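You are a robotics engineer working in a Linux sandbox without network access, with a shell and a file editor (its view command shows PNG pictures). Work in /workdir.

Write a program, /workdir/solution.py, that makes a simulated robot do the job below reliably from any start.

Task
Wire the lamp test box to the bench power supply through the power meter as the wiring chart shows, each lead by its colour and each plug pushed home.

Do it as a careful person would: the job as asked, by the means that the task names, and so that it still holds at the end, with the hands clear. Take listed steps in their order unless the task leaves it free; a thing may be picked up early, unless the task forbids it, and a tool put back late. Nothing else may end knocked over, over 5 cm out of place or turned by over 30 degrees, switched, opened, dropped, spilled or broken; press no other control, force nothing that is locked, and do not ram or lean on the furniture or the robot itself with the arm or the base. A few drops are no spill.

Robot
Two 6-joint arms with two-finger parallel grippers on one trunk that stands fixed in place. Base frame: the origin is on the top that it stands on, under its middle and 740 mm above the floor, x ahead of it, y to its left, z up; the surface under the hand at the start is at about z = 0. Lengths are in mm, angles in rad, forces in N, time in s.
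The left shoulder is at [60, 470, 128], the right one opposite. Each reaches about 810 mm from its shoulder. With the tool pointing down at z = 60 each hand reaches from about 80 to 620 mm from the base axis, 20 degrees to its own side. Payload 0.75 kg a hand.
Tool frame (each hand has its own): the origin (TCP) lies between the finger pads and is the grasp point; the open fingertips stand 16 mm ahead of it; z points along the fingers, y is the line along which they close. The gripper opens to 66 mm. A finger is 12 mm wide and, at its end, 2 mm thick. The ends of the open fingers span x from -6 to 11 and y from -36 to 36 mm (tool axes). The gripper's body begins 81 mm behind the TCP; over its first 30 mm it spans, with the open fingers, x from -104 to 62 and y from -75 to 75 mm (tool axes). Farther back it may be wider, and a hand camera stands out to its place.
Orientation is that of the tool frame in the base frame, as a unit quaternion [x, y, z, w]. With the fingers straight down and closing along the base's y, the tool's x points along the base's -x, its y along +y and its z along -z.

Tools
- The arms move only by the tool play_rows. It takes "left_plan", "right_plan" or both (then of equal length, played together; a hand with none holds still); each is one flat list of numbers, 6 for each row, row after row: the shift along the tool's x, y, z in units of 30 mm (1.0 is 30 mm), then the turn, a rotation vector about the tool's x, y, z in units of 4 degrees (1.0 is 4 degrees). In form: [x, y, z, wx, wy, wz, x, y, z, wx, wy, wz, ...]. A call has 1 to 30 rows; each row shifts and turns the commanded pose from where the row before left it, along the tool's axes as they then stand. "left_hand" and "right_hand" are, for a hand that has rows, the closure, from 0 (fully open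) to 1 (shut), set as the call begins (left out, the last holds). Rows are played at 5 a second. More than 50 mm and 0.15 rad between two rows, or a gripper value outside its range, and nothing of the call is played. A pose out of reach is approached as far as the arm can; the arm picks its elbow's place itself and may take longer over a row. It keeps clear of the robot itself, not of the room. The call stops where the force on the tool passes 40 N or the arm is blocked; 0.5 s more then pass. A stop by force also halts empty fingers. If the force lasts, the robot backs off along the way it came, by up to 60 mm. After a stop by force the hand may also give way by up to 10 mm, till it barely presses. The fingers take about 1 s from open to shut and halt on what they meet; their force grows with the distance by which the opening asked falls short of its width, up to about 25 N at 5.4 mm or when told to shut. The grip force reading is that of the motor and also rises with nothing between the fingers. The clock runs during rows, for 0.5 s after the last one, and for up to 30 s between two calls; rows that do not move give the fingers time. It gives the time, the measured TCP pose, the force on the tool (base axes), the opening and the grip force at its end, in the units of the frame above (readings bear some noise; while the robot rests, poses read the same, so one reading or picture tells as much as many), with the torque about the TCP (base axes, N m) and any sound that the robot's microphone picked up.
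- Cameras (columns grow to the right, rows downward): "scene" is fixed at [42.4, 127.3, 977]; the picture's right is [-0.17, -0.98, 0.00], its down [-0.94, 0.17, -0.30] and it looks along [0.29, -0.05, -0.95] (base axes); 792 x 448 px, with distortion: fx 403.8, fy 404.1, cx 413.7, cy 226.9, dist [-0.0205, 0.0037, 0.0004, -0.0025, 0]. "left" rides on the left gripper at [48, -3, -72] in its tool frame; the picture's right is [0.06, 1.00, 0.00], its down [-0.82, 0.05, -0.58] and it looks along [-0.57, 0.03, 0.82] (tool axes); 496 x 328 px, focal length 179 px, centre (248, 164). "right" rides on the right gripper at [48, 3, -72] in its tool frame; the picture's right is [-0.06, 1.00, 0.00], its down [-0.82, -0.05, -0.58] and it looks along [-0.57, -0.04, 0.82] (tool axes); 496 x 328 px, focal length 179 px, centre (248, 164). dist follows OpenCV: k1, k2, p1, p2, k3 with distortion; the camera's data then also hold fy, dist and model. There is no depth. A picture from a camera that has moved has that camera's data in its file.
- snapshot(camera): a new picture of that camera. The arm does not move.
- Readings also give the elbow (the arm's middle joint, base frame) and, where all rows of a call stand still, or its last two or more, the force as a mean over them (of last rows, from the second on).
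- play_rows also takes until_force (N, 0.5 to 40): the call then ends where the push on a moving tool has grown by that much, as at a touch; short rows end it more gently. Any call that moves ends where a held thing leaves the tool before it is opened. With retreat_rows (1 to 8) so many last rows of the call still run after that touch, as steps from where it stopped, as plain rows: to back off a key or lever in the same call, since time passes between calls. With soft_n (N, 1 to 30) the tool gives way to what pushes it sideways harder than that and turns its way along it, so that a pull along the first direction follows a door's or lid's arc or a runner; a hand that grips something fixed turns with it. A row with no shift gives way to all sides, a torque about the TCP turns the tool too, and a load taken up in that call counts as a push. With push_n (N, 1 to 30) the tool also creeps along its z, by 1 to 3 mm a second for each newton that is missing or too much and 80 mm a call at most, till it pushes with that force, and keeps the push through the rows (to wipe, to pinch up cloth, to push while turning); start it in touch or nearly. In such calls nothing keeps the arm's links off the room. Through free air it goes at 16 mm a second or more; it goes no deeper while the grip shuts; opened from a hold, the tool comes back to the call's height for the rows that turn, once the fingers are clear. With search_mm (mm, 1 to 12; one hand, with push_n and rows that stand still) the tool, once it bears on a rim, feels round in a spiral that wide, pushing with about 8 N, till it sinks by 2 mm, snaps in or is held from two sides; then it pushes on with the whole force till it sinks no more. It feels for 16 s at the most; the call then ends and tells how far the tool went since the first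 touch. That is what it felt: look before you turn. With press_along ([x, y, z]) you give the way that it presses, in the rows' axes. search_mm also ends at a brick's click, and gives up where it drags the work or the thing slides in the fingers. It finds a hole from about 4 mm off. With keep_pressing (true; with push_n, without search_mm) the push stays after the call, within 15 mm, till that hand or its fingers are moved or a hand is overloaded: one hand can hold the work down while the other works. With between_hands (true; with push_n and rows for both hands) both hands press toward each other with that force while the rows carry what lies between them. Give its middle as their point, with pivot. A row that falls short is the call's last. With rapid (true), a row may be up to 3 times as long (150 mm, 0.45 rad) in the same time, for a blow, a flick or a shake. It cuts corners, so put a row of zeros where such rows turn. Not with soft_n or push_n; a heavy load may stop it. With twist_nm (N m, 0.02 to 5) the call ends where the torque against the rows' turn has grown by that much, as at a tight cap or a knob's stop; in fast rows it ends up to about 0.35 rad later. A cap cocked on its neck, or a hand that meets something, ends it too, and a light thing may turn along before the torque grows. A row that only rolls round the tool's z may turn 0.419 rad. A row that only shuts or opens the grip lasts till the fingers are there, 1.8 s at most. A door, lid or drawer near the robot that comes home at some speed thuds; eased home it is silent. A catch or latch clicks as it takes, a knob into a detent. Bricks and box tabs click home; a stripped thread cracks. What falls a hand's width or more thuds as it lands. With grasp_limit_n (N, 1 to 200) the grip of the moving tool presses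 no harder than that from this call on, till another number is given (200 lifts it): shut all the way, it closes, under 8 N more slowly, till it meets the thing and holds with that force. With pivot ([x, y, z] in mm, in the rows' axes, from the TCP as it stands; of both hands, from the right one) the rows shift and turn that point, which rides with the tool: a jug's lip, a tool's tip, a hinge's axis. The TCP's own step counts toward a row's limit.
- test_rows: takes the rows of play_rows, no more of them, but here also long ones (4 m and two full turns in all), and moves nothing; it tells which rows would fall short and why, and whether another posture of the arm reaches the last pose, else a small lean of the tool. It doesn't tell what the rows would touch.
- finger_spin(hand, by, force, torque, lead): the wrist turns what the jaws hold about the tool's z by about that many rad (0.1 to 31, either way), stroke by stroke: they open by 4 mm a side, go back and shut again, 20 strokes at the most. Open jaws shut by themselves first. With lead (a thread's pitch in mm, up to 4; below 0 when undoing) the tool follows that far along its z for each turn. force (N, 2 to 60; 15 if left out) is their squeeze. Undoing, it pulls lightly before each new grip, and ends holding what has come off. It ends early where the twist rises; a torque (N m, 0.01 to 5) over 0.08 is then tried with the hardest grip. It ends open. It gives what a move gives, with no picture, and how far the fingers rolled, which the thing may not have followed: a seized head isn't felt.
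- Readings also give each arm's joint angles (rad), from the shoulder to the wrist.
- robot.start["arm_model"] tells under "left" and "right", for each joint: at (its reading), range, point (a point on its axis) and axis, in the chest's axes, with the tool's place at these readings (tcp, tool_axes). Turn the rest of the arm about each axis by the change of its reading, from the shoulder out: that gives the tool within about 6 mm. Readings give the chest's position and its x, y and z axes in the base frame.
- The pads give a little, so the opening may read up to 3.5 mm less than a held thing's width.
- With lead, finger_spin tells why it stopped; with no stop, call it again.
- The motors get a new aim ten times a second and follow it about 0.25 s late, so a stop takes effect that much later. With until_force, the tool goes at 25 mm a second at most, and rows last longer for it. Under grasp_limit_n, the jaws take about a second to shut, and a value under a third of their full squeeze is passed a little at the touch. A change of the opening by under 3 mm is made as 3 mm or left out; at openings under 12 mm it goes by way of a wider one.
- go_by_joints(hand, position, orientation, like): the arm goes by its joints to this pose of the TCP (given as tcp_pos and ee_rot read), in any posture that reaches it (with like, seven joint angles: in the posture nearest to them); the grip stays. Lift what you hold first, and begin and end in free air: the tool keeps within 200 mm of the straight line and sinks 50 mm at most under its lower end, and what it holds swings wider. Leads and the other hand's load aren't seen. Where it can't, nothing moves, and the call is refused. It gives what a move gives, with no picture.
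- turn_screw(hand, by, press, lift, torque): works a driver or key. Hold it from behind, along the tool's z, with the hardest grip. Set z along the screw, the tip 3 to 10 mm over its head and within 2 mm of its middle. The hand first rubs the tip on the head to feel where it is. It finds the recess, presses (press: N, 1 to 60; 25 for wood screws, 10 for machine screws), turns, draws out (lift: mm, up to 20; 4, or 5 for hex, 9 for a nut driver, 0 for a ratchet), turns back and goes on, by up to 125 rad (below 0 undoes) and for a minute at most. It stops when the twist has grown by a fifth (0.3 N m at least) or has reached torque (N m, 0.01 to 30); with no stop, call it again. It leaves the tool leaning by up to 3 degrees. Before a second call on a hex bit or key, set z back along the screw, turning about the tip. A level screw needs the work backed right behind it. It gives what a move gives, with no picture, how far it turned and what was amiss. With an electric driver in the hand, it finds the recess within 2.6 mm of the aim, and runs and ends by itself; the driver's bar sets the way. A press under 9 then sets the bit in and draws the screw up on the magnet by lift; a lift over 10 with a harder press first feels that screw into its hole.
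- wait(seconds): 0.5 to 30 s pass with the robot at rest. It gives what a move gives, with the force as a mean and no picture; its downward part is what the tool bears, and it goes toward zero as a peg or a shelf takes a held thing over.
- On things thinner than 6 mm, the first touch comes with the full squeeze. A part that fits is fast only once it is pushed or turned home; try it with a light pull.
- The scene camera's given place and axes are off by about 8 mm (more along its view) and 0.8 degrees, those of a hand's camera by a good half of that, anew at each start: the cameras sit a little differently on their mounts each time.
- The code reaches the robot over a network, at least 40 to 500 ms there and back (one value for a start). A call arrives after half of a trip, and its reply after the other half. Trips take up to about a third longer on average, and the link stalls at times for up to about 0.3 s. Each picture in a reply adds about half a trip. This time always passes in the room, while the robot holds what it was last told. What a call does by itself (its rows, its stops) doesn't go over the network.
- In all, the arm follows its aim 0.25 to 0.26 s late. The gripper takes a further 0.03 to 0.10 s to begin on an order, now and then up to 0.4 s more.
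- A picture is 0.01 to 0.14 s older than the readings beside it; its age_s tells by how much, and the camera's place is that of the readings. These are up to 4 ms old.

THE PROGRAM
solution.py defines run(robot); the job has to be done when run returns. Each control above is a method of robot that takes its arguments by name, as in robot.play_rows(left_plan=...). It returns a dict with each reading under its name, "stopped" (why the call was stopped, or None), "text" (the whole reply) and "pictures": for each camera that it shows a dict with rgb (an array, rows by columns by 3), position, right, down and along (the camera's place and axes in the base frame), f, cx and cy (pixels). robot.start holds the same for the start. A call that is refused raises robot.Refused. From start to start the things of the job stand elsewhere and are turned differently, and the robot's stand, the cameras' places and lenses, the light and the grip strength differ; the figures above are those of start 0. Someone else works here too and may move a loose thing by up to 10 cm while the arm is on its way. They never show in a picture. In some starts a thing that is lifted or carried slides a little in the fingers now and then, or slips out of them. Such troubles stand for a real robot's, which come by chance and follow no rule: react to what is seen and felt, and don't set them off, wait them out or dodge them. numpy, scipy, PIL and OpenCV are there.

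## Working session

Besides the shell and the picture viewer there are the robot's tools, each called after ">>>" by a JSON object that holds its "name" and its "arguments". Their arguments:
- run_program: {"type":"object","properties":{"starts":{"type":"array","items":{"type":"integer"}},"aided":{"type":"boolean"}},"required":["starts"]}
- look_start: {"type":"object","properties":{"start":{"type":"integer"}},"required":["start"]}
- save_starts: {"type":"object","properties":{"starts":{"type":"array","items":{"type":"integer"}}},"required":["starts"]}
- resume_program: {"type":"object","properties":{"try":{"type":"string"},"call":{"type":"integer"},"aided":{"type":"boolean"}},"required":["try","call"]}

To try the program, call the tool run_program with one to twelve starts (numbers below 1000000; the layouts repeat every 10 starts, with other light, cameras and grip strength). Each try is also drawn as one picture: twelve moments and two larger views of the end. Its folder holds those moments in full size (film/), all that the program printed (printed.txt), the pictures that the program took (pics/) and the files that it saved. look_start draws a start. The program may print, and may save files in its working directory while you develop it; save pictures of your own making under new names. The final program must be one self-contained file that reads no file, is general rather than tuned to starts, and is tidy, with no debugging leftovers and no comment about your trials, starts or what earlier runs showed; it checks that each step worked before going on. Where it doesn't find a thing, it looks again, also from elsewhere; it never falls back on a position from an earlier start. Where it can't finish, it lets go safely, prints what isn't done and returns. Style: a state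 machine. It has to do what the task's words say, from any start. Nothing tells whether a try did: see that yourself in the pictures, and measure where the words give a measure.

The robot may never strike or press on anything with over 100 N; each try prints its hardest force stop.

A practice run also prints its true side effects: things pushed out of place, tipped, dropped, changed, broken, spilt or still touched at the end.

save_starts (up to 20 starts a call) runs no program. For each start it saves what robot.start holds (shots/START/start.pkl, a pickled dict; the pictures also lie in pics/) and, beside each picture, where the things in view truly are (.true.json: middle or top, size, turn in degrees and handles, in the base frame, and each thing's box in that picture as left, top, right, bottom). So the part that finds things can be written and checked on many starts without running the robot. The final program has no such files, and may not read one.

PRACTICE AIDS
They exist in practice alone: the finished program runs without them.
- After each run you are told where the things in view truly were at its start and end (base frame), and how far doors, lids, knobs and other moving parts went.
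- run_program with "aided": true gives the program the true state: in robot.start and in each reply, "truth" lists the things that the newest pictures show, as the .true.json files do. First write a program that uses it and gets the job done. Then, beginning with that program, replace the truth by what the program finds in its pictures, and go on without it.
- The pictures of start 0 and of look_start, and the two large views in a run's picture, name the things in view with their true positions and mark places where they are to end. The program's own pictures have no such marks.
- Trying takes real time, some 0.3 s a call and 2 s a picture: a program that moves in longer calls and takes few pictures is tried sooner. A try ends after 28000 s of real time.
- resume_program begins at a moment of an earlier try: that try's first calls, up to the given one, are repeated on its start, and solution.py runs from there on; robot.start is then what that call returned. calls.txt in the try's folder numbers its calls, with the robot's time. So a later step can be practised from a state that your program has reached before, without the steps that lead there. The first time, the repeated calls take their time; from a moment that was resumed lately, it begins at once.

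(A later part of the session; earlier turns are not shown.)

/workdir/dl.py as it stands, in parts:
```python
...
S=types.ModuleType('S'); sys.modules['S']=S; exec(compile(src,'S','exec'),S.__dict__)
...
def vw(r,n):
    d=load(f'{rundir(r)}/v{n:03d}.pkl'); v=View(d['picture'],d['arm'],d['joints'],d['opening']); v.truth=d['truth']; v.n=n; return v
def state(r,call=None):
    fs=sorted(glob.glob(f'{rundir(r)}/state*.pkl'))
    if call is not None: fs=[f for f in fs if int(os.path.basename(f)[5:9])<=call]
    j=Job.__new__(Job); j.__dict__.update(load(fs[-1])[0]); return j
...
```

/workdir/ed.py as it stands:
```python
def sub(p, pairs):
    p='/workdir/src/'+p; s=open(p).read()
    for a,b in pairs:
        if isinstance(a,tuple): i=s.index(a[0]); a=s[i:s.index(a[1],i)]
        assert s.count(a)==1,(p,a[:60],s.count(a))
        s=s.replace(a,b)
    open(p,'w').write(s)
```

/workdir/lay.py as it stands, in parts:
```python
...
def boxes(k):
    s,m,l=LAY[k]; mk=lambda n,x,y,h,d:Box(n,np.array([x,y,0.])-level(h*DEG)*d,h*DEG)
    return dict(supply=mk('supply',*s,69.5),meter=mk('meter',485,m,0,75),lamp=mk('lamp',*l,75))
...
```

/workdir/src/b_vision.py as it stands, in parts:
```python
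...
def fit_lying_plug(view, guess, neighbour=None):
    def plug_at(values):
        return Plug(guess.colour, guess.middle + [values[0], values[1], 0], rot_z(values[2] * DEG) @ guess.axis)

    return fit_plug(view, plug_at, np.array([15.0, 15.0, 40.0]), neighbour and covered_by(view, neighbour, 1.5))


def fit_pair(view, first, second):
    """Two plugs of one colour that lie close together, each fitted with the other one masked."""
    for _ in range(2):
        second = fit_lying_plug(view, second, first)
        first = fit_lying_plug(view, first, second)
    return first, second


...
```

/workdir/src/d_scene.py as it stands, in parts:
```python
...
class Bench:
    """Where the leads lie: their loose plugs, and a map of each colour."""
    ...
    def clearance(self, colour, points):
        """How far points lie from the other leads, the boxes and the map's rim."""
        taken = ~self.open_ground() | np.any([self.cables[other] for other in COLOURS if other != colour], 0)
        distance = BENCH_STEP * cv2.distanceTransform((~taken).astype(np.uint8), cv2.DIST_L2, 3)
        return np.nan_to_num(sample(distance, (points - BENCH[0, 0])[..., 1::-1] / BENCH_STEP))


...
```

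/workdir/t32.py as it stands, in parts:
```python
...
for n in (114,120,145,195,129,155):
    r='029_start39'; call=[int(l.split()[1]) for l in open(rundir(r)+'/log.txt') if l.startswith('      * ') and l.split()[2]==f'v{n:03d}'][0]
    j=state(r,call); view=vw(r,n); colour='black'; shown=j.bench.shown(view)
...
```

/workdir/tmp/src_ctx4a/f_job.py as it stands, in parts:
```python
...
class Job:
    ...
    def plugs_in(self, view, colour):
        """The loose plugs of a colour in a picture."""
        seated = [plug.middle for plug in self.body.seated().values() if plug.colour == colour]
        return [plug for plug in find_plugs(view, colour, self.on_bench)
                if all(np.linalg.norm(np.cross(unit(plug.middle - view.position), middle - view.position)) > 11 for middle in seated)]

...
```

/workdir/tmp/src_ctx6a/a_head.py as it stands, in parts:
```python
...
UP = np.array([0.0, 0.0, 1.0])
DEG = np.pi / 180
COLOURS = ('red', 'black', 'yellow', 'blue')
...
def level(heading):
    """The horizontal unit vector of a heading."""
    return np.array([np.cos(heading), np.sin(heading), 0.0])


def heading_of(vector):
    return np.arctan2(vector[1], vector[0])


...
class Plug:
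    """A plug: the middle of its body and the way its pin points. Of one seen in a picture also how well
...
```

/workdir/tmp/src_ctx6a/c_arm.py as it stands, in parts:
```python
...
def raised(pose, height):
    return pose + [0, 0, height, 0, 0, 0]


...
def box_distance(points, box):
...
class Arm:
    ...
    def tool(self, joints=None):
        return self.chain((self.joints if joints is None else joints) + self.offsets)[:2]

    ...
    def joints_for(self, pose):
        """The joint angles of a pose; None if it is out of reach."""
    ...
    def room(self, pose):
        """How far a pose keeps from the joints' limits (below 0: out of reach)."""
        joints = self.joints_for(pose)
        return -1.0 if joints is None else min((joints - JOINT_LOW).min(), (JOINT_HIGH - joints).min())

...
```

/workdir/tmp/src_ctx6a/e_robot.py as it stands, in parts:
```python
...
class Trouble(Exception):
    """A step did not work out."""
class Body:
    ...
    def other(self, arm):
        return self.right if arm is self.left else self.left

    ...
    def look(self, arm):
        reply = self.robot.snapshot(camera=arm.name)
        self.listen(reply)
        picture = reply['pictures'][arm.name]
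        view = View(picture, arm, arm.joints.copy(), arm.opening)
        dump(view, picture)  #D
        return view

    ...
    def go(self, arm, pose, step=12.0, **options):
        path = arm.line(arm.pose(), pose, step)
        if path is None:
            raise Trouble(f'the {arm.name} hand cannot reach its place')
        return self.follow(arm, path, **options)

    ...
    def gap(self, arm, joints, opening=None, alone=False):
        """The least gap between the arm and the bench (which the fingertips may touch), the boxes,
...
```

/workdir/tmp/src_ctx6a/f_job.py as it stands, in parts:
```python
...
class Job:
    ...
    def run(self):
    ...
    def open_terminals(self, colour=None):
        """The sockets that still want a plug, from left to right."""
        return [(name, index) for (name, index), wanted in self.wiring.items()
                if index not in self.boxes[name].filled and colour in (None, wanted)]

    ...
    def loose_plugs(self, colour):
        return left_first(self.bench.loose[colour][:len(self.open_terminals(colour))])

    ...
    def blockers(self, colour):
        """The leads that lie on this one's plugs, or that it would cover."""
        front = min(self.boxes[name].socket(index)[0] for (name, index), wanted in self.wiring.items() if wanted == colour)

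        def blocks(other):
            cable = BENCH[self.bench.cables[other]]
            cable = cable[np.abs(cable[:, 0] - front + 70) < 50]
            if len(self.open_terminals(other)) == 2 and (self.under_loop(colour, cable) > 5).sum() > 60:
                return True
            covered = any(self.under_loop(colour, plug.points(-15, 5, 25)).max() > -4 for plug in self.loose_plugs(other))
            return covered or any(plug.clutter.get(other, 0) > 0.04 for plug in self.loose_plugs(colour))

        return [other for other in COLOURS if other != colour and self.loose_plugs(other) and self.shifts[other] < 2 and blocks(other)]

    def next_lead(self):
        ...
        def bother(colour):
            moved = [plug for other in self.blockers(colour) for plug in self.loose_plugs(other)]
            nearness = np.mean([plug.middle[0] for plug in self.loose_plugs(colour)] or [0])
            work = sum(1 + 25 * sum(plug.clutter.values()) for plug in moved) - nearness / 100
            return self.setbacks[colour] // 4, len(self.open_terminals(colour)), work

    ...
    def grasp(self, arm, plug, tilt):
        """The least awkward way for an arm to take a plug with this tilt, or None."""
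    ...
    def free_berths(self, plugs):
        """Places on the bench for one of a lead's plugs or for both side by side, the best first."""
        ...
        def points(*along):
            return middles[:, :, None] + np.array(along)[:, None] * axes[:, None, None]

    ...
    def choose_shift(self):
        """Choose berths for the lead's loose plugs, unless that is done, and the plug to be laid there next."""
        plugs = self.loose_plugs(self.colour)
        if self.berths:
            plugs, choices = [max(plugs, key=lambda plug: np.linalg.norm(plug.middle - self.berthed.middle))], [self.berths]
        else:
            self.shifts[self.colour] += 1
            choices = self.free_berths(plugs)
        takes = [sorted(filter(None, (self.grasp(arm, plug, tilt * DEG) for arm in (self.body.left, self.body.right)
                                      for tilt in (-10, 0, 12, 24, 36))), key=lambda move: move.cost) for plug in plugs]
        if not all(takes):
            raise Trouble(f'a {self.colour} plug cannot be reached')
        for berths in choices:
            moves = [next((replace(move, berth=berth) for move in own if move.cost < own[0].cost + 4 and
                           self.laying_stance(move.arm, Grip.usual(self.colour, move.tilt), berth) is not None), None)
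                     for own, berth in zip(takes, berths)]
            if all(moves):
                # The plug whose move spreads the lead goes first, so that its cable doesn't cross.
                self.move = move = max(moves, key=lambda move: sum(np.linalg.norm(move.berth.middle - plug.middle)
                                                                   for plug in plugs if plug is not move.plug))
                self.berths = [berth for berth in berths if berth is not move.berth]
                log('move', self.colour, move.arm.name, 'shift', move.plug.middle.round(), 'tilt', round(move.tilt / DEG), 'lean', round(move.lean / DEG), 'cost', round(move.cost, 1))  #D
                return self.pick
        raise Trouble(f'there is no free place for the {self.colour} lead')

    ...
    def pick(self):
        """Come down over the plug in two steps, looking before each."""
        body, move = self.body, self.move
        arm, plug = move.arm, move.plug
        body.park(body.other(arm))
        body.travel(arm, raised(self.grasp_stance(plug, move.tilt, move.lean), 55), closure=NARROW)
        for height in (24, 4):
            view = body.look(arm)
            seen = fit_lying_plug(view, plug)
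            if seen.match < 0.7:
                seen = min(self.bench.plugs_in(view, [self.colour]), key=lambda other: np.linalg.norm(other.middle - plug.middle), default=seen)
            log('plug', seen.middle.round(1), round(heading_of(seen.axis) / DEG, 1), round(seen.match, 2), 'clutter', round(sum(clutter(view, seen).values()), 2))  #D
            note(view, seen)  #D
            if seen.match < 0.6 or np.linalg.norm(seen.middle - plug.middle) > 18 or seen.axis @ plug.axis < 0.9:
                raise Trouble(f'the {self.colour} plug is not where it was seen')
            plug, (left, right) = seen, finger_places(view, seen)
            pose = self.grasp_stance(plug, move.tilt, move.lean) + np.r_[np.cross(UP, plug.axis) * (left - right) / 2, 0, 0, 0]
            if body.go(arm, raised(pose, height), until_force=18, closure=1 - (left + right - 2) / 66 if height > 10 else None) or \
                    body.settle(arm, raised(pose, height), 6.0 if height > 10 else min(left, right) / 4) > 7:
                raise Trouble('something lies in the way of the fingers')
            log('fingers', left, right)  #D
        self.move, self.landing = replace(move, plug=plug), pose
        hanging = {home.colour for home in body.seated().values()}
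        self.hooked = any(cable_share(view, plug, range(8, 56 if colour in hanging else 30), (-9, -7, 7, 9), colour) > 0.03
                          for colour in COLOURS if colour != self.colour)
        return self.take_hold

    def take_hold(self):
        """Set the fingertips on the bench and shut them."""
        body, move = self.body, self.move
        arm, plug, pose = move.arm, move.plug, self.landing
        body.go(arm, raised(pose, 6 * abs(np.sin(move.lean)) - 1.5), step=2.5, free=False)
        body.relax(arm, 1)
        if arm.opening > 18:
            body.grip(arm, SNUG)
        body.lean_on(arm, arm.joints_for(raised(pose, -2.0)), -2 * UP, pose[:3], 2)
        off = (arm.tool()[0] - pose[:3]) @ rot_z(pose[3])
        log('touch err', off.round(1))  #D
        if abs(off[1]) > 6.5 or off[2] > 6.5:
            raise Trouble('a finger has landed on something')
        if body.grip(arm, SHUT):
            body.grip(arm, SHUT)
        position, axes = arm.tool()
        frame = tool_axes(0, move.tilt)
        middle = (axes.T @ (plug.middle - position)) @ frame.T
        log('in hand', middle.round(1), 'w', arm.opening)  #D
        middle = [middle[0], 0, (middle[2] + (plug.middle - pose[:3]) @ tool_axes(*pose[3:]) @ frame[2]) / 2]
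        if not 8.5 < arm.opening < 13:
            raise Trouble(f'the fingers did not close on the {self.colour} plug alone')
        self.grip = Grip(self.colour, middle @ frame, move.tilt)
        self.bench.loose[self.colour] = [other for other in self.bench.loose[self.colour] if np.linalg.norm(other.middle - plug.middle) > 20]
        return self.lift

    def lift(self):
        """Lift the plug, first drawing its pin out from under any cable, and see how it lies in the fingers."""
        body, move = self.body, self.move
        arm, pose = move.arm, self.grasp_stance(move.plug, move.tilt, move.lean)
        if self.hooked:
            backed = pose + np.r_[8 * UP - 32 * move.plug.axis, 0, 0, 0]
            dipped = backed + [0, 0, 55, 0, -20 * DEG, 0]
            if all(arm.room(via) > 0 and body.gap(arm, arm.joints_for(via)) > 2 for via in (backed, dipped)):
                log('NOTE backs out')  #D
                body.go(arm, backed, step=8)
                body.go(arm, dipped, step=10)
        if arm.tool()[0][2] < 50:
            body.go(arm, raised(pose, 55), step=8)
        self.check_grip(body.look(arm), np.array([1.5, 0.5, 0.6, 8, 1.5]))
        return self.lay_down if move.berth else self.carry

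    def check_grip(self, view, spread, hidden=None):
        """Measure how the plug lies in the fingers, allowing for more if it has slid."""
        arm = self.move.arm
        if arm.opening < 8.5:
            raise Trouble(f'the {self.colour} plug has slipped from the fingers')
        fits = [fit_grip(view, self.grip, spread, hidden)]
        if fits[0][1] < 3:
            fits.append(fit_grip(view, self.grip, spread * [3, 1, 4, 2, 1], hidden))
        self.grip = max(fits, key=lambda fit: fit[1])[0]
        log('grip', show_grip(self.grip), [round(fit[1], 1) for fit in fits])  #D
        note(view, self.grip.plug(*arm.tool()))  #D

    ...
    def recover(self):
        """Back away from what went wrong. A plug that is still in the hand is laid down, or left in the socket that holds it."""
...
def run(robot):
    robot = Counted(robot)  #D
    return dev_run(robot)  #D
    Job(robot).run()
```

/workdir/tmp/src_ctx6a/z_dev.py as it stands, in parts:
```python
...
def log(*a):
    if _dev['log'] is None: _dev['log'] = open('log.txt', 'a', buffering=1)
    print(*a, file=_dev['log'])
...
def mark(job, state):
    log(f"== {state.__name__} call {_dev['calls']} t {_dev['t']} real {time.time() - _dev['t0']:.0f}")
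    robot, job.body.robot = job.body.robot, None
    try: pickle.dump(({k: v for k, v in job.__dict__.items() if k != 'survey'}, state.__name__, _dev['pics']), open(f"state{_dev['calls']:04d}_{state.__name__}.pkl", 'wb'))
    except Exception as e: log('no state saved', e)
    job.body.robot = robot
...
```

```bash
cd /workdir && python - <<'E'
from ed import sub
sub('f_job.py', [
("""        return [other for other in COLOURS if other != colour and self.loose_plugs(other) and self.shifts[other] < 2 and blocks(other)]
""","""        others = [other for other in COLOURS if other != colour and self.open_terminals(other)]
        return [other for other in others if self.shifts[other] < 2 and self.setbacks[other] < 4 and blocks(other)]
"""),
("""            moved = [plug for other in self.blockers(colour) for plug in self.loose_plugs(other)]
            nearness = np.mean([plug.middle[0] for plug in self.loose_plugs(colour)] or [0])
            work = sum(1 + 25 * sum(plug.clutter.values()) for plug in moved) - nearness / 100
""","""            blockers = self.blockers(colour)
            nearness = np.mean([plug.middle[0] for plug in self.loose_plugs(colour)] or [0])
            clutter = sum(sum(plug.clutter.values()) for other in blockers for plug in self.loose_plugs(other))
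            work = sum(len(self.open_terminals(other)) for other in blockers) + 25 * clutter - nearness / 100
"""),
(("""        plugs = self.loose_plugs(self.colour)
        if self.berths:""","""        for berths in choices:"""),
"""        takes = {plug: sorted(filter(None, (self.grasp(arm, plug, tilt * DEG) for arm in (self.body.left, self.body.right)
                                            for tilt in (-10, 0, 12, 24, 36))), key=lambda move: move.cost)
                 for plug in self.loose_plugs(self.colour)}
        plugs = [plug for plug, moves in takes.items() if moves]
        self.shifts[self.colour] += not self.berths
        if not plugs:
            raise Trouble(f'no {self.colour} plug can be reached')
        if self.berths:
            plugs, choices = [max(plugs, key=lambda plug: np.linalg.norm(plug.middle - self.berthed.middle))], [self.berths]
        else:
            choices = self.free_berths(plugs)
"""),
("""                     for own, berth in zip(takes, berths)]""","""                     for own, berth in zip(map(takes.get, plugs), berths)]"""),
("""        for height in (24, 4):
            view = body.look(arm)
            seen = fit_lying_plug(view, plug)
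""","""        twin = next((other for other in self.loose_plugs(self.colour) if 10 < np.linalg.norm(other.middle - plug.middle) < 26), None)
        for height in (24, 4):
            view = body.look(arm)
            seen = fit_lying_plug(view, plug)
            if twin:
                twin = replace(twin, middle=twin.middle + seen.middle - plug.middle)
                seen, twin = fit_pair(view, seen, twin)
"""),
("""if np.linalg.norm(other.middle - plug.middle) > 20]""","""if np.linalg.norm(other.middle - plug.middle) > 10]"""),
(("""        if self.hooked:
            backed""","""        if arm.tool()[0][2] < 50:"""),
"""        if self.hooked:
            self.back_out(pose)
"""),
("""    def check_grip(self""",'''    def back_out(self, pose):
        """Draw the held plug back in short steps and tip it, unless a finger is caught in a hanging lead."""
        body, arm = self.body, self.move.arm
        steps = [pose + np.r_[min(back / 2, 8) * UP - back * self.move.plug.axis, 0, 0, 0] for back in (8, 16, 24, 32)]
        dipped = steps[-1] + [0, 0, 55, 0, -20 * DEG, 0]
        if all(arm.room(via) > 0 and body.gap(arm, arm.joints_for(via)) > 2 for via in (steps[-1], dipped)):
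            log('NOTE backs out')  #D
            for step in steps:
                body.go(arm, step, step=8, free=False)
                log('held back', round((arm.tool()[0] - step[:3]) @ self.move.plug.axis, 1))  #D
                if (arm.tool()[0] - step[:3]) @ self.move.plug.axis > 7:
                    log('NOTE caught')  #D
                    body.go(arm, raised(pose, 8), step=8, free=False)
                    return
            body.go(arm, dipped, step=10)

    def check_grip(self'''),
])
E
python build.py; grep -h -A4 "NOTE backs out" runs/02[59]*/log.txt | grep moved | awk 'NR%2==1' | sed 's/.*miss//' | cut -c1-70; cat t23.py | head -40; cat build.py
```

```text
2105 lines
 [-4  3 -2  7 -4 -8] [ 0.7 -0.2 -0.5] q [ 1.06 -0.11  2.56 -0.77  0.36
 [-1 -1  0 -8  2 11] [1.2 0.3 0.4] q [ 1.46 -0.09  2.5  -0.66  0.6   1
 [  0   2   1  13   4 -16] [-1.4 -0.7 -0.5] q [ 0.65 -0.04  2.44  0.64
 [-3 12 -3 -2 -4  6] [ 1.7 -0.2 -5. ] q [ 1.2   0.5   1.63  0.    0.63
 [  7  -5   4   7 -10  -4] [ 0.7 -1.2  0. ] q [-0.04 -0.31  2.74  0.74
 [ 0  0 -5  3  8 -2] [ 0.7 -1.   1.5] q [ 0.02 -0.22  2.63  0.68  0.85
 [-54  -1  -8 -44  -3  19] [20.6  3.4  4.7] q [ 1.28  0.04  2.34 -0.7 
 [  4   7 -12 -13  10  18] [ 0.   1.9 -0.2] q [ 0.89  0.15  2.2   0.45
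from dl import *
import time,multiprocessing as mp
def build(r):
    o=state(r,38); j=Job.__new__(Job); b=o.body; b.sounds=[]
    j.body=b; j.boxes=b.boxes; j.bench=Bench(b); j.wiring=dict(zip(TERMINALS,'red black red black yellow blue yellow blue'.split()))
    j.shifts=dict.fromkeys(COLOURS,0); j.failed=[]; j.setbacks=dict.fromkeys((None,*COLOURS),0); j.pops=0
    vs=[vw(r,n) for n in range(1,17)]
    for v in vs: v.arm=getattr(b,v.arm.name); v.place(); v.paint()
    for v in sorted(vs,key=lambda v:v.position[2]): j.bench.note(v,j.bench.plugs_in(v))
    return j
C=dict(red=(0,0,220),black=(0,0,0),yellow=(0,190,230),blue=(220,80,0))
def px(p): return tuple(np.rint([(500-p[1])*.7,(470-p[0])*.7]).astype(int).tolist())
def one(s):
    r=f'021_start{s}'; f=f'tmp/plan{s}.pkl'
    if not os.path.exists(f): pickle.dump(build(r).__dict__,open(f,'wb'))
    j=Job.__new__(Job); j.__dict__.update(load(f)); out=[]; S.log=lambda *a:None
    im=np.full((270,540,3),255,np.uint8)
    for c in COLOURS:
        for p in BENCH[j.bench.cables[c]]: cv2.circle(im,px(p),0,[(v+255)//2 for v in C[c]],-1)
        cs,_=cv2.findContours((j.under_loop(c,BENCH)>0).astype(np.uint8),cv2.RETR_LIST,cv2.CHAIN_APPROX_NONE)
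        for q in cs[0][::4,0]: cv2.circle(im,px(BENCH[q[1],q[0]]),0,C[c],-1)
    st=j.next_lead
    for k in range(90):
        n=st.__name__
        if n=='find_plugs' and len(j.loose_plugs(j.colour))<len(j.open_terminals(j.colour)): out.append('missing '+j.colour); j.setbacks[j.colour]=8; st=j.next_lead; continue
        if n=='find_plugs': st=j.choose_shift if j.waiting or j.berths else j.choose_move; continue
        if n in('check_box','pick'):
            m=j.move; j.bench.loose[j.colour].remove(m.plug)
            if m.berth:
                out.append(f'{j.colour[:3]}>{m.arm.name[0]}{m.berth.middle[:2].round().astype(int)}{heading_of(m.berth.axis)/DEG:.0f}(t{m.tilt/DEG:.0f},l{m.lean/DEG:.0f})'); j.bench.loose[j.colour].insert(0,m.berth); j.berthed=m.berth
                cv2.arrowedLine(im,px(m.berth.points(-25)[0]),px(m.berth.tip),C[j.colour],2); cv2.line(im,px(m.plug.middle),px(m.berth.middle),C[j.colour],1)
                if not j.berths:
                    j.bench.cables[j.colour][:]=False
                    for p in j.bench.loose[j.colour]:
                        for q in p.points(*range(-150,30,2)): j.bench.cables[j.colour]|=np.linalg.norm(BENCH-q,axis=-1)<4
                    for c in COLOURS:
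                        for p in j.bench.loose[c]: p.clutter[j.colour]=0
                st=j.find_plugs if j.berths else j.next_lead
            else:
                out.append(f'{j.colour[:3]}:{m.arm.name[0]}{m.terminal[0][0]}(l{m.lean/DEG:.0f})'); j.boxes[m.terminal[0]].filled[m.terminal[1]]=j.colour; st=j.next_lead
import sys,re,glob
final='final' in sys.argv
res=[a for a in sys.argv[1:] if a.endswith('.pkl')]
src=''.join(open(f).read() for f in sorted(glob.glob('/workdir/src/[a-y]_*.py')))
if final: src=''.join(l for l in src.splitlines(True) if not l.rstrip().endswith('#D'))
else: src+=open('/workdir/src/z_dev.py').read()+f'RESUME = {res[0].replace("runs/","") if res else None!r}\n'
if 'exp' in sys.argv: src+=open('/workdir/exp.py').read()
open('/workdir/solution.py','w').write(src); compile(src,'solution.py','exec'); print(len(src.splitlines()),'lines')
```

```bash
cd /workdir && python - <<'E'
from ed import sub
sub('f_job.py', [
("""            seen = fit_lying_plug(view, plug)
            if twin:
                twin = replace(twin, middle=twin.middle + seen.middle - plug.middle)
                seen, twin = fit_pair(view, seen, twin)
""","""            seen, twin = fit_pair(view, plug, twin) if twin else (fit_lying_plug(view, plug), None)
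"""),
("""@ self.move.plug.axis > 7:""","""@ self.move.plug.axis > 5:"""),
])
E
cat > exp.py <<'E'
def experiment(job):
    """scramble some leads, then do the job"""
    st = job.body.robot.start
    rng = np.random.default_rng(int(abs(st['left_tcp_pos'][0] * 10 + st['right_tcp_pos'][1] * 1000 + st['left_force'][1] * 1e6)))
    def steps(state, stop):
        while state.__name__ not in stop:
            mark(job, state); state = state()
    steps(job.survey, ('next_lead',))
    def random_berths(plugs):
        mid = np.mean([p.middle for p in plugs], 0); h0 = heading_of(sum(p.axis for p in plugs))
        for _ in range(300):
            h = h0 + rng.uniform(-45, 45) * DEG; c = np.array([rng.uniform(190, 345), mid[1] + rng.uniform(-90, 90), 6.0])
            if abs(h) > 125 * DEG or np.linalg.norm(c - mid) < 40: continue
            berths = [Plug(job.colour, c + s * np.cross(UP, level(h)), level(h)) for s in ([20, -20] if len(plugs) == 2 else [0])]
            pts = np.vstack([b.points(-60, -20, 0, 30) for b in berths])
            if min(box_distance(pts, b).min() for b in job.boxes.values()) < 15: continue
            if min(job.bench.clearance(job.colour, b.points(-10, 0, 10)).min() for b in berths) < 10: continue
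            yield berths
    job.free_berths = random_berths
    for colour in rng.permutation(COLOURS)[:3]:
        job.colour, job.waiting, job.berths = str(colour), 'x', []
        try: steps(job.find_plugs, ('next_lead',))
        except Trouble as e:
            log('scramble', e); job.laying = True; job.recover()
    del job.free_berths
    log('NOTE SCRAMBLED'); log('move SCRAMBLED -')
    job.bench = Bench(job.body); job.wiring = {}; job.shifts = dict.fromkeys(COLOURS, 0); job.failed = []
    job.colour = job.move = job.waiting = None; job.berths = []
    job.run()
E
cat > t34.py <<'E'
from dl import *
S.VERBOSE[0]=0
rng=np.random.default_rng(0)
r='029_start39'; j=state(r,400); P=j.bench.plugs_in(vw(r,112),['black']); sh=lambda p:(*p.middle[:2].round(1),round(heading_of(p.axis)/DEG),round(p.match,2))
print([sh(p) for p in P])
for n in (120,121,155,195):
    v=vw(r,n)
    for k in range(3):
        d=np.r_[rng.normal(0,2.5,2),0]*(k>0); print(n,d.round(1),[sh(p) for p in fit_pair(v,*[replace(p,middle=p.middle+d) for p in P])])
E
python t34.py; python build.py exp
```

```text
[(299.0, 202.4, -20, 0.93), (290.3, 193.3, -16, 0.89)]
120 [ 0. -0.  0.] [(299.8, 202.3, -20, 0.82), (289.8, 194.1, -17, 0.81)]
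120 [1.6 0.3 0. ] [(299.8, 202.3, -20, 0.82), (289.9, 194.1, -17, 0.81)]
120 [-1.3  0.9  0. ] [(299.8, 202.3, -20, 0.82), (289.6, 194.2, -17, 0.8)]
121 [0. 0. 0.] [(298.2, 202.6, -20, 0.88), (284.6, 196.8, -15, 0.7)]
121 [-1.8 -3.2  0. ] [(298.2, 202.6, -20, 0.88), (284.6, 196.7, -15, 0.71)]
121 [-1.6  0.1  0. ] [(297.8, 202.8, -20, 0.87), (284.4, 196.8, -15, 0.7)]
155 [-0. -0.  0.] [(298.5, 202.8, -19, 0.89), (291.0, 193.0, -16, 0.73)]
155 [-3.1 -1.8  0. ] [(298.5, 202.8, -19, 0.89), (291.0, 193.0, -16, 0.73)]
155 [-1.4 -0.8  0. ] [(298.5, 202.8, -19, 0.89), (291.0, 193.0, -16, 0.73)]
195 [0. 0. 0.] [(300.4, 199.0, -20, 0.75), (291.6, 190.9, -20, 0.81)]
195 [-0.3  3.4  0. ] [(301.1, 198.5, -21, 0.73), (293.2, 194.2, -11, 0.63)]
195 [-1.7  0.9  0. ] [(300.9, 198.6, -21, 0.74), (292.8, 193.8, -12, 0.61)]
2131 lines
```

>>> {"name": "run_program", "arguments": {"starts": [40,41,52,43,44,45,46,47,48,49], "aided": true}}

```text
start 40: the program ran to its end; ended at 908 s after 536 calls; force stops 0; side effects: none; picture: runs/030_start40/film.png
truly, at the start (base frame, mm): red test lead middle [312.0, 253.0, 3.0]; red banana plug middle [315.0, 150.0, 6.0], turned 12.0 degrees; red banana plug middle [354.0, 159.0, 6.0], turned -165.0 degrees; black test lead middle [213.0, 285.0, 3.0]; black banana plug middle [201.0, 183.0, 6.0], turned -9.0 degrees; black banana plug middle [240.0, 186.0, 6.0], turned 2.0 degrees; yellow test lead middle [326.0, -42.0, 3.0]; yellow banana plug middle [297.0, 57.0, 6.0], turned 2.0 degrees; yellow banana plug middle [337.0, 60.0, 6.0], turned 4.0 degrees; blue test lead middle [194.0, -83.0, 3.0]; blue banana plug middle [189.0, 20.0, 6.0], turned 177.0 degrees; blue banana plug middle [229.0, 14.0, 6.0], turned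 179.0 degrees; bench power supply middle [479.0, 270.0, 66.0], turned -90.0 degrees; lamp test box middle [446.0, -70.0, 48.0], turned -93.0 degrees; power meter middle [485.0, 100.0, 51.0], turned -90.0 degrees
truly, at the end (base frame, mm): red test lead middle [305.0, 227.0, 19.0]; red banana plug middle [401.0, 164.0, 36.0], turned 87.0 degrees; red banana plug middle [401.0, 290.0, 36.0], turned -89.0 degrees; black test lead middle [305.0, 189.0, 20.0]; black banana plug middle [401.0, 126.0, 36.0], turned 89.0 degrees; black banana plug middle [401.0, 250.0, 36.0], turned 90.0 degrees; yellow test lead middle [288.0, 30.0, 21.0]; yellow banana plug middle [401.0, 74.0, 36.0], turned -93.0 degrees; blue test lead middle [287.0, -10.0, 20.0]; blue banana plug middle [401.0, 36.0, 36.0], turned 96.0 degrees; blue banana plug middle [360.0, -85.0, 36.0], turned -95.0 degrees; blue workshop t-shirt middle [328.0, -492.0, 44.0], its own corners (two of the hem, then the upper outer ends) [[422.0, -484.0, 4.0], [318.0, -512.0, 2.0], [409.0, -364.0, 12.0], [397.0, -552.0, 1.0]], the middle of its top edge [218.0, -460.0, 4.0], 12% lying open; bench power supply middle [480.0, 270.0, 66.0], turned -90.0 degrees; power meter middle [486.0, 100.0, 51.0], turned -90.0 degrees; lamp test box middle [446.0, -70.0, 48.0], turned -93.0 degrees
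all eight plugs are home

start 41: the program ran to its end; ended at 839 s after 541 calls; force stops 1, the hardest at 40 N; side effects: none; picture: runs/030_start41/film.png
truly, at the start (base frame, mm): red test lead middle [323.0, 354.0, 3.0]; red banana plug middle [310.0, 251.0, 6.0], turned 3.0 degrees; red banana plug middle [350.0, 254.0, 6.0], turned -175.0 degrees; black test lead middle [244.0, 319.0, 3.0]; black banana plug middle [228.0, 217.0, 6.0], turned -10.0 degrees; black banana plug middle [268.0, 218.0, 6.0], turned 0.0 degrees; yellow test lead middle [334.0, -58.0, 3.0]; yellow banana plug middle [322.0, 44.0, 6.0], turned -8.0 degrees; yellow banana plug middle [362.0, 41.0, 6.0], turned -6.0 degrees; blue test lead middle [289.0, 62.0, 3.0]; blue banana plug middle [308.0, 163.0, 6.0], turned 165.0 degrees; blue banana plug middle [345.0, 149.0, 6.0], turned -84.0 degrees; blue workshop t-shirt middle [328.0, -443.0, 44.0], its own corners (two of the hem, then the upper outer ends) [[422.0, -434.0, 4.0], [318.0, -462.0, 2.0], [409.0, -314.0, 12.0], [397.0, -502.0, 1.0]], the middle of its top edge [218.0, -410.0, 4.0], 12% lying open; bench power supply middle [479.0, 320.0, 66.0], turned -90.0 degrees; power meter middle [485.0, 150.0, 51.0], turned -90.0 degrees
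truly, at the end (base frame, mm): red test lead middle [305.0, 279.0, 21.0]; red banana plug middle [401.0, 214.0, 36.0], turned 90.0 degrees; red banana plug middle [401.0, 343.0, 36.0], turned 91.0 degrees; black test lead middle [306.0, 239.0, 20.0]; black banana plug middle [401.0, 176.0, 36.0], turned 89.0 degrees; black banana plug middle [401.0, 303.0, 36.0], turned -90.0 degrees; yellow test lead middle [322.0, 69.0, 24.0]; yellow banana plug middle [401.0, 124.0, 36.0], turned 93.0 degrees; yellow banana plug middle [401.0, -1.0, 36.0], turned -91.0 degrees; blue test lead middle [306.0, 23.0, 19.0]; blue banana plug middle [401.0, 86.0, 36.0], turned 92.0 degrees; blue banana plug middle [400.0, -41.0, 36.0], turned -92.0 degrees; blue workshop t-shirt middle [328.0, -443.0, 44.0], its own corners (two of the hem, then the upper outer ends) [[422.0, -434.0, 4.0], [318.0, -462.0, 2.0], [409.0, -314.0, 12.0], [397.0, -502.0, 1.0]], the middle of its top edge [218.0, -410.0, 4.0], 12% lying open; bench power supply middle [480.0, 323.0, 66.0], turned -90.0 degrees; power meter middle [486.0, 150.0, 51.0], turned -90.0 degrees
all eight plugs are home

start 52: the program ran to its end; ended at 792 s after 515 calls; force stops 0; side effects: none; picture: runs/030_start52/film.png
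truly, at the start (base frame, mm): red test lead middle [387.0, 300.0, 3.0]; red banana plug middle [320.0, 222.0, 6.0], turned -30.0 degrees; red banana plug middle [355.0, 202.0, 6.0], turned 152.0 degrees; black test lead middle [235.0, 168.0, 3.0]; black banana plug middle [204.0, 70.0, 6.0], turned -19.0 degrees; black banana plug middle [244.0, 66.0, 6.0], turned -9.0 degrees; yellow test lead middle [344.0, -110.0, 3.0]; yellow banana plug middle [319.0, -10.0, 6.0], turned -1.0 degrees; yellow banana plug middle [359.0, -8.0, 6.0], turned 2.0 degrees; blue test lead middle [244.0, -212.0, 3.0]; blue banana plug middle [223.0, -111.0, 6.0], turned -174.0 degrees; blue banana plug middle [263.0, -111.0, 6.0], turned -172.0 degrees; lamp test box middle [476.0, -125.0, 48.0], turned -93.0 degrees; power meter middle [485.0, 50.0, 51.0], turned -90.0 degrees; bench power supply middle [479.0, 220.0, 66.0], turned -90.0 degrees
truly, at the end (base frame, mm): red test lead middle [305.0, 178.0, 21.0]; red banana plug middle [401.0, 114.0, 36.0], turned 87.0 degrees; red banana plug middle [401.0, 240.0, 36.0], turned 89.0 degrees; black test lead middle [305.0, 139.0, 20.0]; black banana plug middle [401.0, 76.0, 36.0], turned 89.0 degrees; black banana plug middle [401.0, 200.0, 36.0], turned -89.0 degrees; yellow test lead middle [301.0, -35.0, 19.0]; yellow banana plug middle [401.0, 24.0, 36.0], turned 92.0 degrees; yellow banana plug middle [392.0, -101.0, 36.0], turned -93.0 degrees; blue test lead middle [300.0, -73.0, 20.0]; blue banana plug middle [401.0, -14.0, 36.0], turned 96.0 degrees; blue banana plug middle [390.0, -141.0, 36.0], turned -94.0 degrees; blue workshop t-shirt middle [328.0, -542.0, 44.0], its own corners (two of the hem, then the upper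 outer ends) [[422.0, -534.0, 4.0], [318.0, -562.0, 2.0], [409.0, -414.0, 12.0], [397.0, -602.0, 1.0]], the middle of its top edge [218.0, -510.0, 4.0], 12% lying open; bench power supply middle [480.0, 221.0, 66.0], turned -90.0 degrees; lamp test box middle [476.0, -125.0, 48.0], turned -93.0 degrees; power meter middle [486.0, 50.0, 51.0], turned -90.0 degrees
all eight plugs are home

start 43: the program ran to its end; ended at 890 s after 544 calls; force stops 0; side effects: none; picture: runs/030_start43/film.png
truly, at the start (base frame, mm): red test lead middle [332.0, 402.0, 3.0]; red banana plug middle [299.0, 304.0, 6.0], turned -8.0 degrees; red banana plug middle [339.0, 299.0, 6.0], turned 174.0 degrees; black test lead middle [263.0, 289.0, 3.0]; black banana plug middle [235.0, 189.0, 6.0], turned -14.0 degrees; black banana plug middle [275.0, 186.0, 6.0], turned -7.0 degrees; yellow test lead middle [278.0, -22.0, 3.0]; yellow banana plug middle [299.0, 79.0, 6.0], turned -24.0 degrees; yellow banana plug middle [336.0, 63.0, 6.0], turned -24.0 degrees; blue test lead middle [334.0, 104.0, 7.0]; blue banana plug middle [310.0, 204.0, 6.0], turned -1.0 degrees; blue banana plug middle [350.0, 204.0, 6.0], turned 0.0 degrees; blue workshop t-shirt middle [328.0, -443.0, 44.0], its own corners (two of the hem, then the upper outer ends) [[422.0, -434.0, 4.0], [318.0, -462.0, 2.0], [409.0, -314.0, 12.0], [397.0, -502.0, 1.0]], the middle of its top edge [218.0, -410.0, 4.0], 12% lying open; bench power supply middle [479.0, 320.0, 66.0], turned -90.0 degrees; power meter middle [485.0, 150.0, 51.0], turned -90.0 degrees
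truly, at the end (base frame, mm): red test lead middle [305.0, 277.0, 19.0]; red banana plug middle [401.0, 214.0, 36.0], turned 88.0 degrees; red banana plug middle [401.0, 340.0, 36.0], turned -89.0 degrees; black test lead middle [305.0, 238.0, 20.0]; black banana plug middle [401.0, 176.0, 36.0], turned 89.0 degrees; black banana plug middle [401.0, 300.0, 36.0], turned -91.0 degrees; yellow test lead middle [304.0, 65.0, 20.0]; yellow banana plug middle [401.0, 124.0, 36.0], turned 92.0 degrees; yellow banana plug middle [400.0, 5.0, 36.0], turned -91.0 degrees; blue test lead middle [304.0, 23.0, 21.0]; blue banana plug middle [401.0, 86.0, 36.0], turned 92.0 degrees; blue banana plug middle [400.0, -35.0, 36.0], turned -93.0 degrees; blue workshop t-shirt middle [328.0, -443.0, 44.0], its own corners (two of the hem, then the upper outer ends) [[422.0, -434.0, 4.0], [318.0, -462.0, 2.0], [409.0, -314.0, 12.0], [397.0, -502.0, 1.0]], the middle of its top edge [218.0, -410.0, 4.0], 12% lying open; bench power supply middle [480.0, 320.0, 66.0], turned -90.0 degrees; power meter middle [486.0, 150.0, 51.0], turned -90.0 degrees
all eight plugs are home

start 44: the program ran to its end; ended at 863 s after 559 calls; force stops 0; side effects: none; picture: runs/030_start44/film.png
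truly, at the start (base frame, mm): red test lead middle [248.0, 286.0, 3.0]; red banana plug middle [279.0, 188.0, 6.0], turned 28.0 degrees; red banana plug middle [314.0, 207.0, 6.0], turned -150.0 degrees; black test lead middle [202.0, 178.0, 3.0]; black banana plug middle [228.0, 78.0, 6.0], turned 13.0 degrees; black banana plug middle [264.0, 96.0, 6.0], turned 23.0 degrees; yellow test lead middle [370.0, -118.0, 3.0]; yellow banana plug middle [302.0, -40.0, 6.0], turned 29.0 degrees; yellow banana plug middle [336.0, -20.0, 6.0], turned 30.0 degrees; blue test lead middle [247.0, -149.0, 3.0]; blue banana plug middle [190.0, -64.0, 6.0], turned -151.0 degrees; blue banana plug middle [226.0, -48.0, 6.0], turned -149.0 degrees; bench power supply middle [468.0, 227.0, 66.0], turned -91.0 degrees; lamp test box middle [485.0, -115.0, 48.0], turned -90.0 degrees; power meter middle [485.0, 50.0, 51.0], turned -90.0 degrees
truly, at the end (base frame, mm): red test lead middle [292.0, 248.0, 12.0]; red banana plug middle [382.0, 218.0, 6.0], turned 91.0 degrees; red banana plug middle [400.0, 253.0, 36.0], turned -90.0 degrees; black test lead middle [305.0, 145.0, 20.0]; black banana plug middle [401.0, 76.0, 36.0], turned 87.0 degrees; black banana plug middle [398.0, 213.0, 36.0], turned 88.0 degrees; yellow test lead middle [364.0, -70.0, 14.0]; yellow banana plug middle [401.0, 24.0, 36.0], turned -95.0 degrees; yellow banana plug middle [400.0, -94.0, 36.0], turned -90.0 degrees; blue test lead middle [305.0, -74.0, 19.0]; blue banana plug middle [401.0, -14.0, 36.0], turned 95.0 degrees; blue banana plug middle [400.0, -134.0, 36.0], turned -113.0 degrees; blue workshop t-shirt middle [328.0, -542.0, 44.0], its own corners (two of the hem, then the upper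 outer ends) [[422.0, -534.0, 4.0], [318.0, -562.0, 2.0], [409.0, -414.0, 12.0], [397.0, -602.0, 1.0]], the middle of its top edge [218.0, -510.0, 4.0], 12% lying open; bench power supply middle [479.0, 231.0, 66.0], turned -92.0 degrees; lamp test box middle [485.0, -115.0, 48.0], turned -90.0 degrees; power meter middle [486.0, 50.0, 51.0], turned -90.0 degrees
choose_shift: no red plug can be reached
choose_shift: no red plug can be reached
choose_shift: no red plug can be reached
choose_shift: no red plug can be reached
choose_shift: no red plug can be reached
choose_shift: no red plug can be reached
choose_shift: no red plug can be reached
choose_shift: no red plug can be reached
not done: no plug is home in [('meter', 0)]

start 45: the program ran to its end; ended at 1039 s after 635 calls; force stops 0; side effects: none; picture: runs/030_start45/film.png
truly, at the start (base frame, mm): red test lead middle [345.0, 239.0, 3.0]; red banana plug middle [331.0, 137.0, 6.0], turned 2.0 degrees; red banana plug middle [371.0, 139.0, 6.0], turned -175.0 degrees; black test lead middle [293.0, 313.0, 3.0]; black banana plug middle [220.0, 240.0, 6.0], turned -47.0 degrees; black banana plug middle [253.0, 218.0, 6.0], turned -37.0 degrees; yellow test lead middle [317.0, -95.0, 3.0]; yellow banana plug middle [323.0, 8.0, 6.0], turned -18.0 degrees; yellow banana plug middle [362.0, -2.0, 6.0], turned -16.0 degrees; blue test lead middle [178.0, -20.0, 3.0]; blue banana plug middle [158.0, 81.0, 6.0], turned -175.0 degrees; blue banana plug middle [198.0, 81.0, 6.0], turned -172.0 degrees; lamp test box middle [485.0, -65.0, 48.0], turned -90.0 degrees; power meter middle [485.0, 100.0, 51.0], turned -90.0 degrees; bench power supply middle [442.0, 273.0, 66.0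], turned -90.0 degrees
truly, at the end (base frame, mm): red test lead middle [305.0, 229.0, 19.0]; red banana plug middle [401.0, 164.0, 36.0], turned 88.0 degrees; red banana plug middle [400.0, 294.0, 36.0], turned -88.0 degrees; black test lead middle [305.0, 190.0, 21.0]; black banana plug middle [401.0, 126.0, 36.0], turned 89.0 degrees; black banana plug middle [401.0, 254.0, 36.0], turned -90.0 degrees; yellow test lead middle [304.0, 15.0, 20.0]; yellow banana plug middle [401.0, 74.0, 36.0], turned 92.0 degrees; yellow banana plug middle [400.0, -45.0, 36.0], turned -91.0 degrees; blue test lead middle [306.0, -26.0, 21.0]; blue banana plug middle [400.0, -85.0, 36.0], turned 90.0 degrees; blue banana plug middle [401.0, 36.0, 36.0], turned -82.0 degrees; blue workshop t-shirt middle [328.0, -492.0, 44.0], its own corners (two of the hem, then the upper outer ends) [[422.0, -484.0, 4.0], [318.0, -512.0, 2.0], [409.0, -364.0, 12.0], [397.0, -552.0, 1.0]], the middle of its top edge [218.0, -460.0, 4.0], 12% lying open; bench power supply middle [480.0, 274.0, 66.0], turned -90.0 degrees; power meter middle [486.0, 100.0, 51.0], turned -90.0 degrees; lamp test box middle [485.0, -65.0, 48.0], turned -90.0 degrees
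all eight plugs are home

start 46: the program ran to its end; ended at 828 s after 541 calls; force stops 0; side effects: none; picture: runs/030_start46/film.png
truly, at the start (base frame, mm): red test lead middle [267.0, 379.0, 3.0]; red banana plug middle [309.0, 285.0, 6.0], turned 35.0 degrees; red banana plug middle [342.0, 309.0, 6.0], turned -143.0 degrees; black test lead middle [215.0, 301.0, 3.0]; black banana plug middle [182.0, 203.0, 6.0], turned -21.0 degrees; black banana plug middle [221.0, 198.0, 6.0], turned -10.0 degrees; yellow test lead middle [320.0, 85.0, 3.0]; yellow banana plug middle [316.0, 188.0, 6.0], turned -20.0 degrees; yellow banana plug middle [355.0, 182.0, 6.0], turned -10.0 degrees; blue test lead middle [288.0, -3.0, 4.0]; blue banana plug middle [273.0, 101.0, 6.0], turned 178.0 degrees; blue banana plug middle [315.0, 94.0, 6.0], turned 167.0 degrees; blue workshop t-shirt middle [328.0, -443.0, 44.0], its own corners (two of the hem, then the upper outer ends) [[422.0, -434.0, 4.0], [318.0, -462.0, 2.0], [409.0, -314.0, 12.0], [397.0, -502.0, 1.0]], the middle of its top edge [218.0, -410.0, 4.0], 12% lying open; bench power supply middle [479.0, 320.0, 66.0], turned -90.0 degrees; power meter middle [485.0, 150.0, 51.0], turned -90.0 degrees
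truly, at the end (base frame, mm): red test lead middle [306.0, 277.0, 19.0]; red banana plug middle [401.0, 214.0, 36.0], turned 88.0 degrees; red banana plug middle [401.0, 340.0, 36.0], turned -89.0 degrees; black test lead middle [305.0, 238.0, 20.0]; black banana plug middle [401.0, 176.0, 36.0], turned 87.0 degrees; black banana plug middle [401.0, 300.0, 36.0], turned 71.0 degrees; yellow test lead middle [304.0, 66.0, 20.0]; yellow banana plug middle [401.0, 124.0, 36.0], turned 92.0 degrees; yellow banana plug middle [400.0, 5.0, 36.0], turned -91.0 degrees; blue test lead middle [304.0, 24.0, 22.0]; blue banana plug middle [401.0, 86.0, 36.0], turned 90.0 degrees; blue banana plug middle [400.0, -35.0, 36.0], turned -94.0 degrees; blue workshop t-shirt middle [328.0, -443.0, 44.0], its own corners (two of the hem, then the upper outer ends) [[422.0, -434.0, 4.0], [318.0, -462.0, 2.0], [409.0, -314.0, 12.0], [397.0, -502.0, 1.0]], the middle of its top edge [218.0, -410.0, 4.0], 12% lying open; bench power supply middle [480.0, 320.0, 66.0], turned -90.0 degrees; power meter middle [486.0, 150.0, 51.0], turned -90.0 degrees
all eight plugs are home

start 47: the program ran to its end; ended at 963 s after 552 calls; force stops 0; side effects: none; picture: runs/030_start47/film.png
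truly, at the start (base frame, mm): red test lead middle [346.0, 377.0, 3.0]; red banana plug middle [312.0, 280.0, 6.0], turned -9.0 degrees; red banana plug middle [351.0, 274.0, 6.0], turned 173.0 degrees; black test lead middle [261.0, 243.0, 3.0]; black banana plug middle [194.0, 165.0, 6.0], turned -39.0 degrees; black banana plug middle [228.0, 145.0, 6.0], turned -32.0 degrees; yellow test lead middle [319.0, 26.0, 3.0]; yellow banana plug middle [331.0, 129.0, 6.0], turned -21.0 degrees; yellow banana plug middle [369.0, 116.0, 6.0], turned -19.0 degrees; blue test lead middle [205.0, -100.0, 3.0]; blue banana plug middle [195.0, 3.0, 6.0], turned 179.0 degrees; blue banana plug middle [235.0, -1.0, 6.0], turned -178.0 degrees; bench power supply middle [479.0, 270.0, 66.0], turned -90.0 degrees; lamp test box middle [485.0, -65.0, 48.0], turned -90.0 degrees; power meter middle [485.0, 100.0, 51.0], turned -90.0 degrees
truly, at the end (base frame, mm): red test lead middle [295.0, 282.0, 11.0]; red banana plug middle [384.0, 281.0, 6.0], turned -71.0 degrees; red banana plug middle [400.0, 289.0, 36.0], turned -89.0 degrees; black test lead middle [304.0, 187.0, 19.0]; black banana plug middle [401.0, 126.0, 36.0], turned 89.0 degrees; black banana plug middle [399.0, 248.0, 36.0], turned -86.0 degrees; yellow test lead middle [304.0, 16.0, 20.0]; yellow banana plug middle [401.0, 74.0, 36.0], turned -93.0 degrees; yellow banana plug middle [400.0, -45.0, 36.0], turned -91.0 degrees; blue test lead middle [305.0, -24.0, 20.0]; blue banana plug middle [401.0, 36.0, 36.0], turned 92.0 degrees; blue banana plug middle [400.0, -85.0, 36.0], turned -91.0 degrees; blue workshop t-shirt middle [328.0, -492.0, 44.0], its own corners (two of the hem, then the upper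 outer ends) [[422.0, -484.0, 4.0], [318.0, -512.0, 2.0], [409.0, -364.0, 12.0], [397.0, -552.0, 1.0]], the middle of its top edge [218.0, -460.0, 4.0], 12% lying open; bench power supply middle [480.0, 269.0, 66.0], turned -89.0 degrees; power meter middle [486.0, 100.0, 51.0], turned -90.0 degrees; lamp test box middle [485.0, -65.0, 48.0], turned -90.0 degrees
lay_down: there is no place to lay the plug down
choose_shift: no red plug can be reached
choose_shift: no red plug can be reached
choose_shift: no red plug can be reached
choose_shift: no red plug can be reached
choose_shift: no red plug can be reached
choose_shift: no red plug can be reached
choose_shift: no red plug can be reached
not done: no plug is home in [('meter', 0)]

start 48: the program ran to its end; ended at 830 s after 509 calls; force stops 0; side effects: none; picture: runs/030_start48/film.png
truly, at the start (base frame, mm): red test lead middle [283.0, 332.0, 3.0]; red banana plug middle [290.0, 227.0, 6.0], turned 20.0 degrees; red banana plug middle [328.0, 242.0, 6.0], turned -158.0 degrees; black test lead middle [237.0, 429.0, 3.0]; black banana plug middle [210.0, 330.0, 6.0], turned -17.0 degrees; black banana plug middle [250.0, 327.0, 6.0], turned -5.0 degrees; yellow test lead middle [269.0, -81.0, 3.0]; yellow banana plug middle [306.0, 15.0, 6.0], turned -36.0 degrees; yellow banana plug middle [340.0, -6.0, 6.0], turned -33.0 degrees; blue test lead middle [168.0, -48.0, 3.0]; blue banana plug middle [175.0, 55.0, 6.0], turned 171.0 degrees; blue banana plug middle [214.0, 45.0, 6.0], turned 173.0 degrees; bench power supply middle [479.0, 320.0, 66.0], turned -90.0 degrees; blue workshop t-shirt middle [328.0, -443.0, 44.0], its own corners (two of the hem, then the upper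 outer ends) [[422.0, -434.0, 4.0], [318.0, -462.0, 2.0], [409.0, -314.0, 12.0], [397.0, -502.0, 1.0]], the middle of its top edge [218.0, -410.0, 4.0], 12% lying open; power meter middle [485.0, 150.0, 51.0], turned -90.0 degrees
truly, at the end (base frame, mm): red test lead middle [306.0, 283.0, 20.0]; red banana plug middle [401.0, 214.0, 36.0], turned 89.0 degrees; red banana plug middle [401.0, 340.0, 36.0], turned -88.0 degrees; black test lead middle [305.0, 239.0, 21.0]; black banana plug middle [401.0, 176.0, 36.0], turned 91.0 degrees; black banana plug middle [401.0, 300.0, 36.0], turned 91.0 degrees; yellow test lead middle [306.0, 54.0, 21.0]; yellow banana plug middle [401.0, 124.0, 36.0], turned 91.0 degrees; yellow banana plug middle [400.0, -2.0, 36.0], turned -92.0 degrees; blue test lead middle [306.0, 34.0, 20.0]; blue banana plug middle [401.0, 86.0, 36.0], turned 91.0 degrees; blue banana plug middle [399.0, -41.0, 36.0], turned -93.0 degrees; blue workshop t-shirt middle [328.0, -443.0, 44.0], its own corners (two of the hem, then the upper outer ends) [[422.0, -434.0, 4.0], [318.0, -462.0, 2.0], [409.0, -314.0, 12.0], [397.0, -502.0, 1.0]], the middle of its top edge [218.0, -410.0, 4.0], 12% lying open; bench power supply middle [480.0, 320.0, 66.0], turned -90.0 degrees; power meter middle [486.0, 150.0, 51.0], turned -90.0 degrees
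all eight plugs are home

start 49: the program ran to its end; ended at 1017 s after 611 calls; force stops 0; side effects: none; picture: runs/030_start49/film.png
truly, at the start (base frame, mm): red test lead middle [351.0, 172.0, 3.0]; red banana plug middle [302.0, 81.0, 6.0], turned -18.0 degrees; red banana plug middle [341.0, 70.0, 6.0], turned 165.0 degrees; black test lead middle [328.0, 293.0, 3.0]; black banana plug middle [307.0, 192.0, 6.0], turned -11.0 degrees; black banana plug middle [346.0, 191.0, 6.0], turned -4.0 degrees; yellow test lead middle [336.0, -115.0, 3.0]; yellow banana plug middle [315.0, -14.0, 6.0], turned 0.0 degrees; yellow banana plug middle [355.0, -14.0, 6.0], turned 0.0 degrees; blue test lead middle [245.0, -97.0, 3.0]; blue banana plug middle [196.0, -6.0, 6.0], turned -157.0 degrees; blue banana plug middle [234.0, 6.0, 6.0], turned -155.0 degrees; bench power supply middle [466.0, 231.0, 66.0], turned -84.0 degrees; lamp test box middle [443.0, -154.0, 48.0], turned -117.0 degrees; power meter middle [485.0, 50.0, 51.0], turned -90.0 degrees
truly, at the end (base frame, mm): red test lead middle [319.0, 183.0, 20.0]; red banana plug middle [401.0, 114.0, 36.0], turned 90.0 degrees; red banana plug middle [400.0, 261.0, 36.0], turned 90.0 degrees; black test lead middle [306.0, 195.0, 27.0]; black banana plug middle [350.0, 98.0, 8.0], turned -103.0 degrees; black banana plug middle [400.0, 221.0, 36.0], turned 91.0 degrees; yellow test lead middle [304.0, -27.0, 17.0]; yellow banana plug middle [401.0, 24.0, 36.0], turned 91.0 degrees; yellow banana plug middle [386.0, -71.0, 36.0], turned -128.0 degrees; blue test lead middle [290.0, -29.0, 20.0]; blue banana plug middle [401.0, -14.0, 36.0], turned -91.0 degrees; blue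 banana plug middle [362.0, -103.0, 36.0], turned -128.0 degrees; blue workshop t-shirt middle [328.0, -543.0, 44.0], its own corners (two of the hem, then the upper outer ends) [[422.0, -534.0, 4.0], [318.0, -562.0, 2.0], [409.0, -414.0, 12.0], [397.0, -602.0, 1.0]], the middle of its top edge [218.0, -510.0, 4.0], 12% lying open; bench power supply middle [480.0, 242.0, 66.0], turned -89.0 degrees; lamp test box middle [441.0, -140.0, 48.0], turned -128.0 degrees; power meter middle [486.0, 50.0, 51.0], turned -90.0 degrees
push_home: the yellow plug does not go home
take_hold: the fingers did not close on the black plug alone
choose_shift: no black plug can be reached
choose_shift: no black plug can be reached
choose_shift: no black plug can be reached
choose_shift: no black plug can be reached
choose_shift: no black plug can be reached
choose_shift: no black plug can be reached
choose_shift: no black plug can be reached
not done: no plug is home in [('meter', 1)]
```

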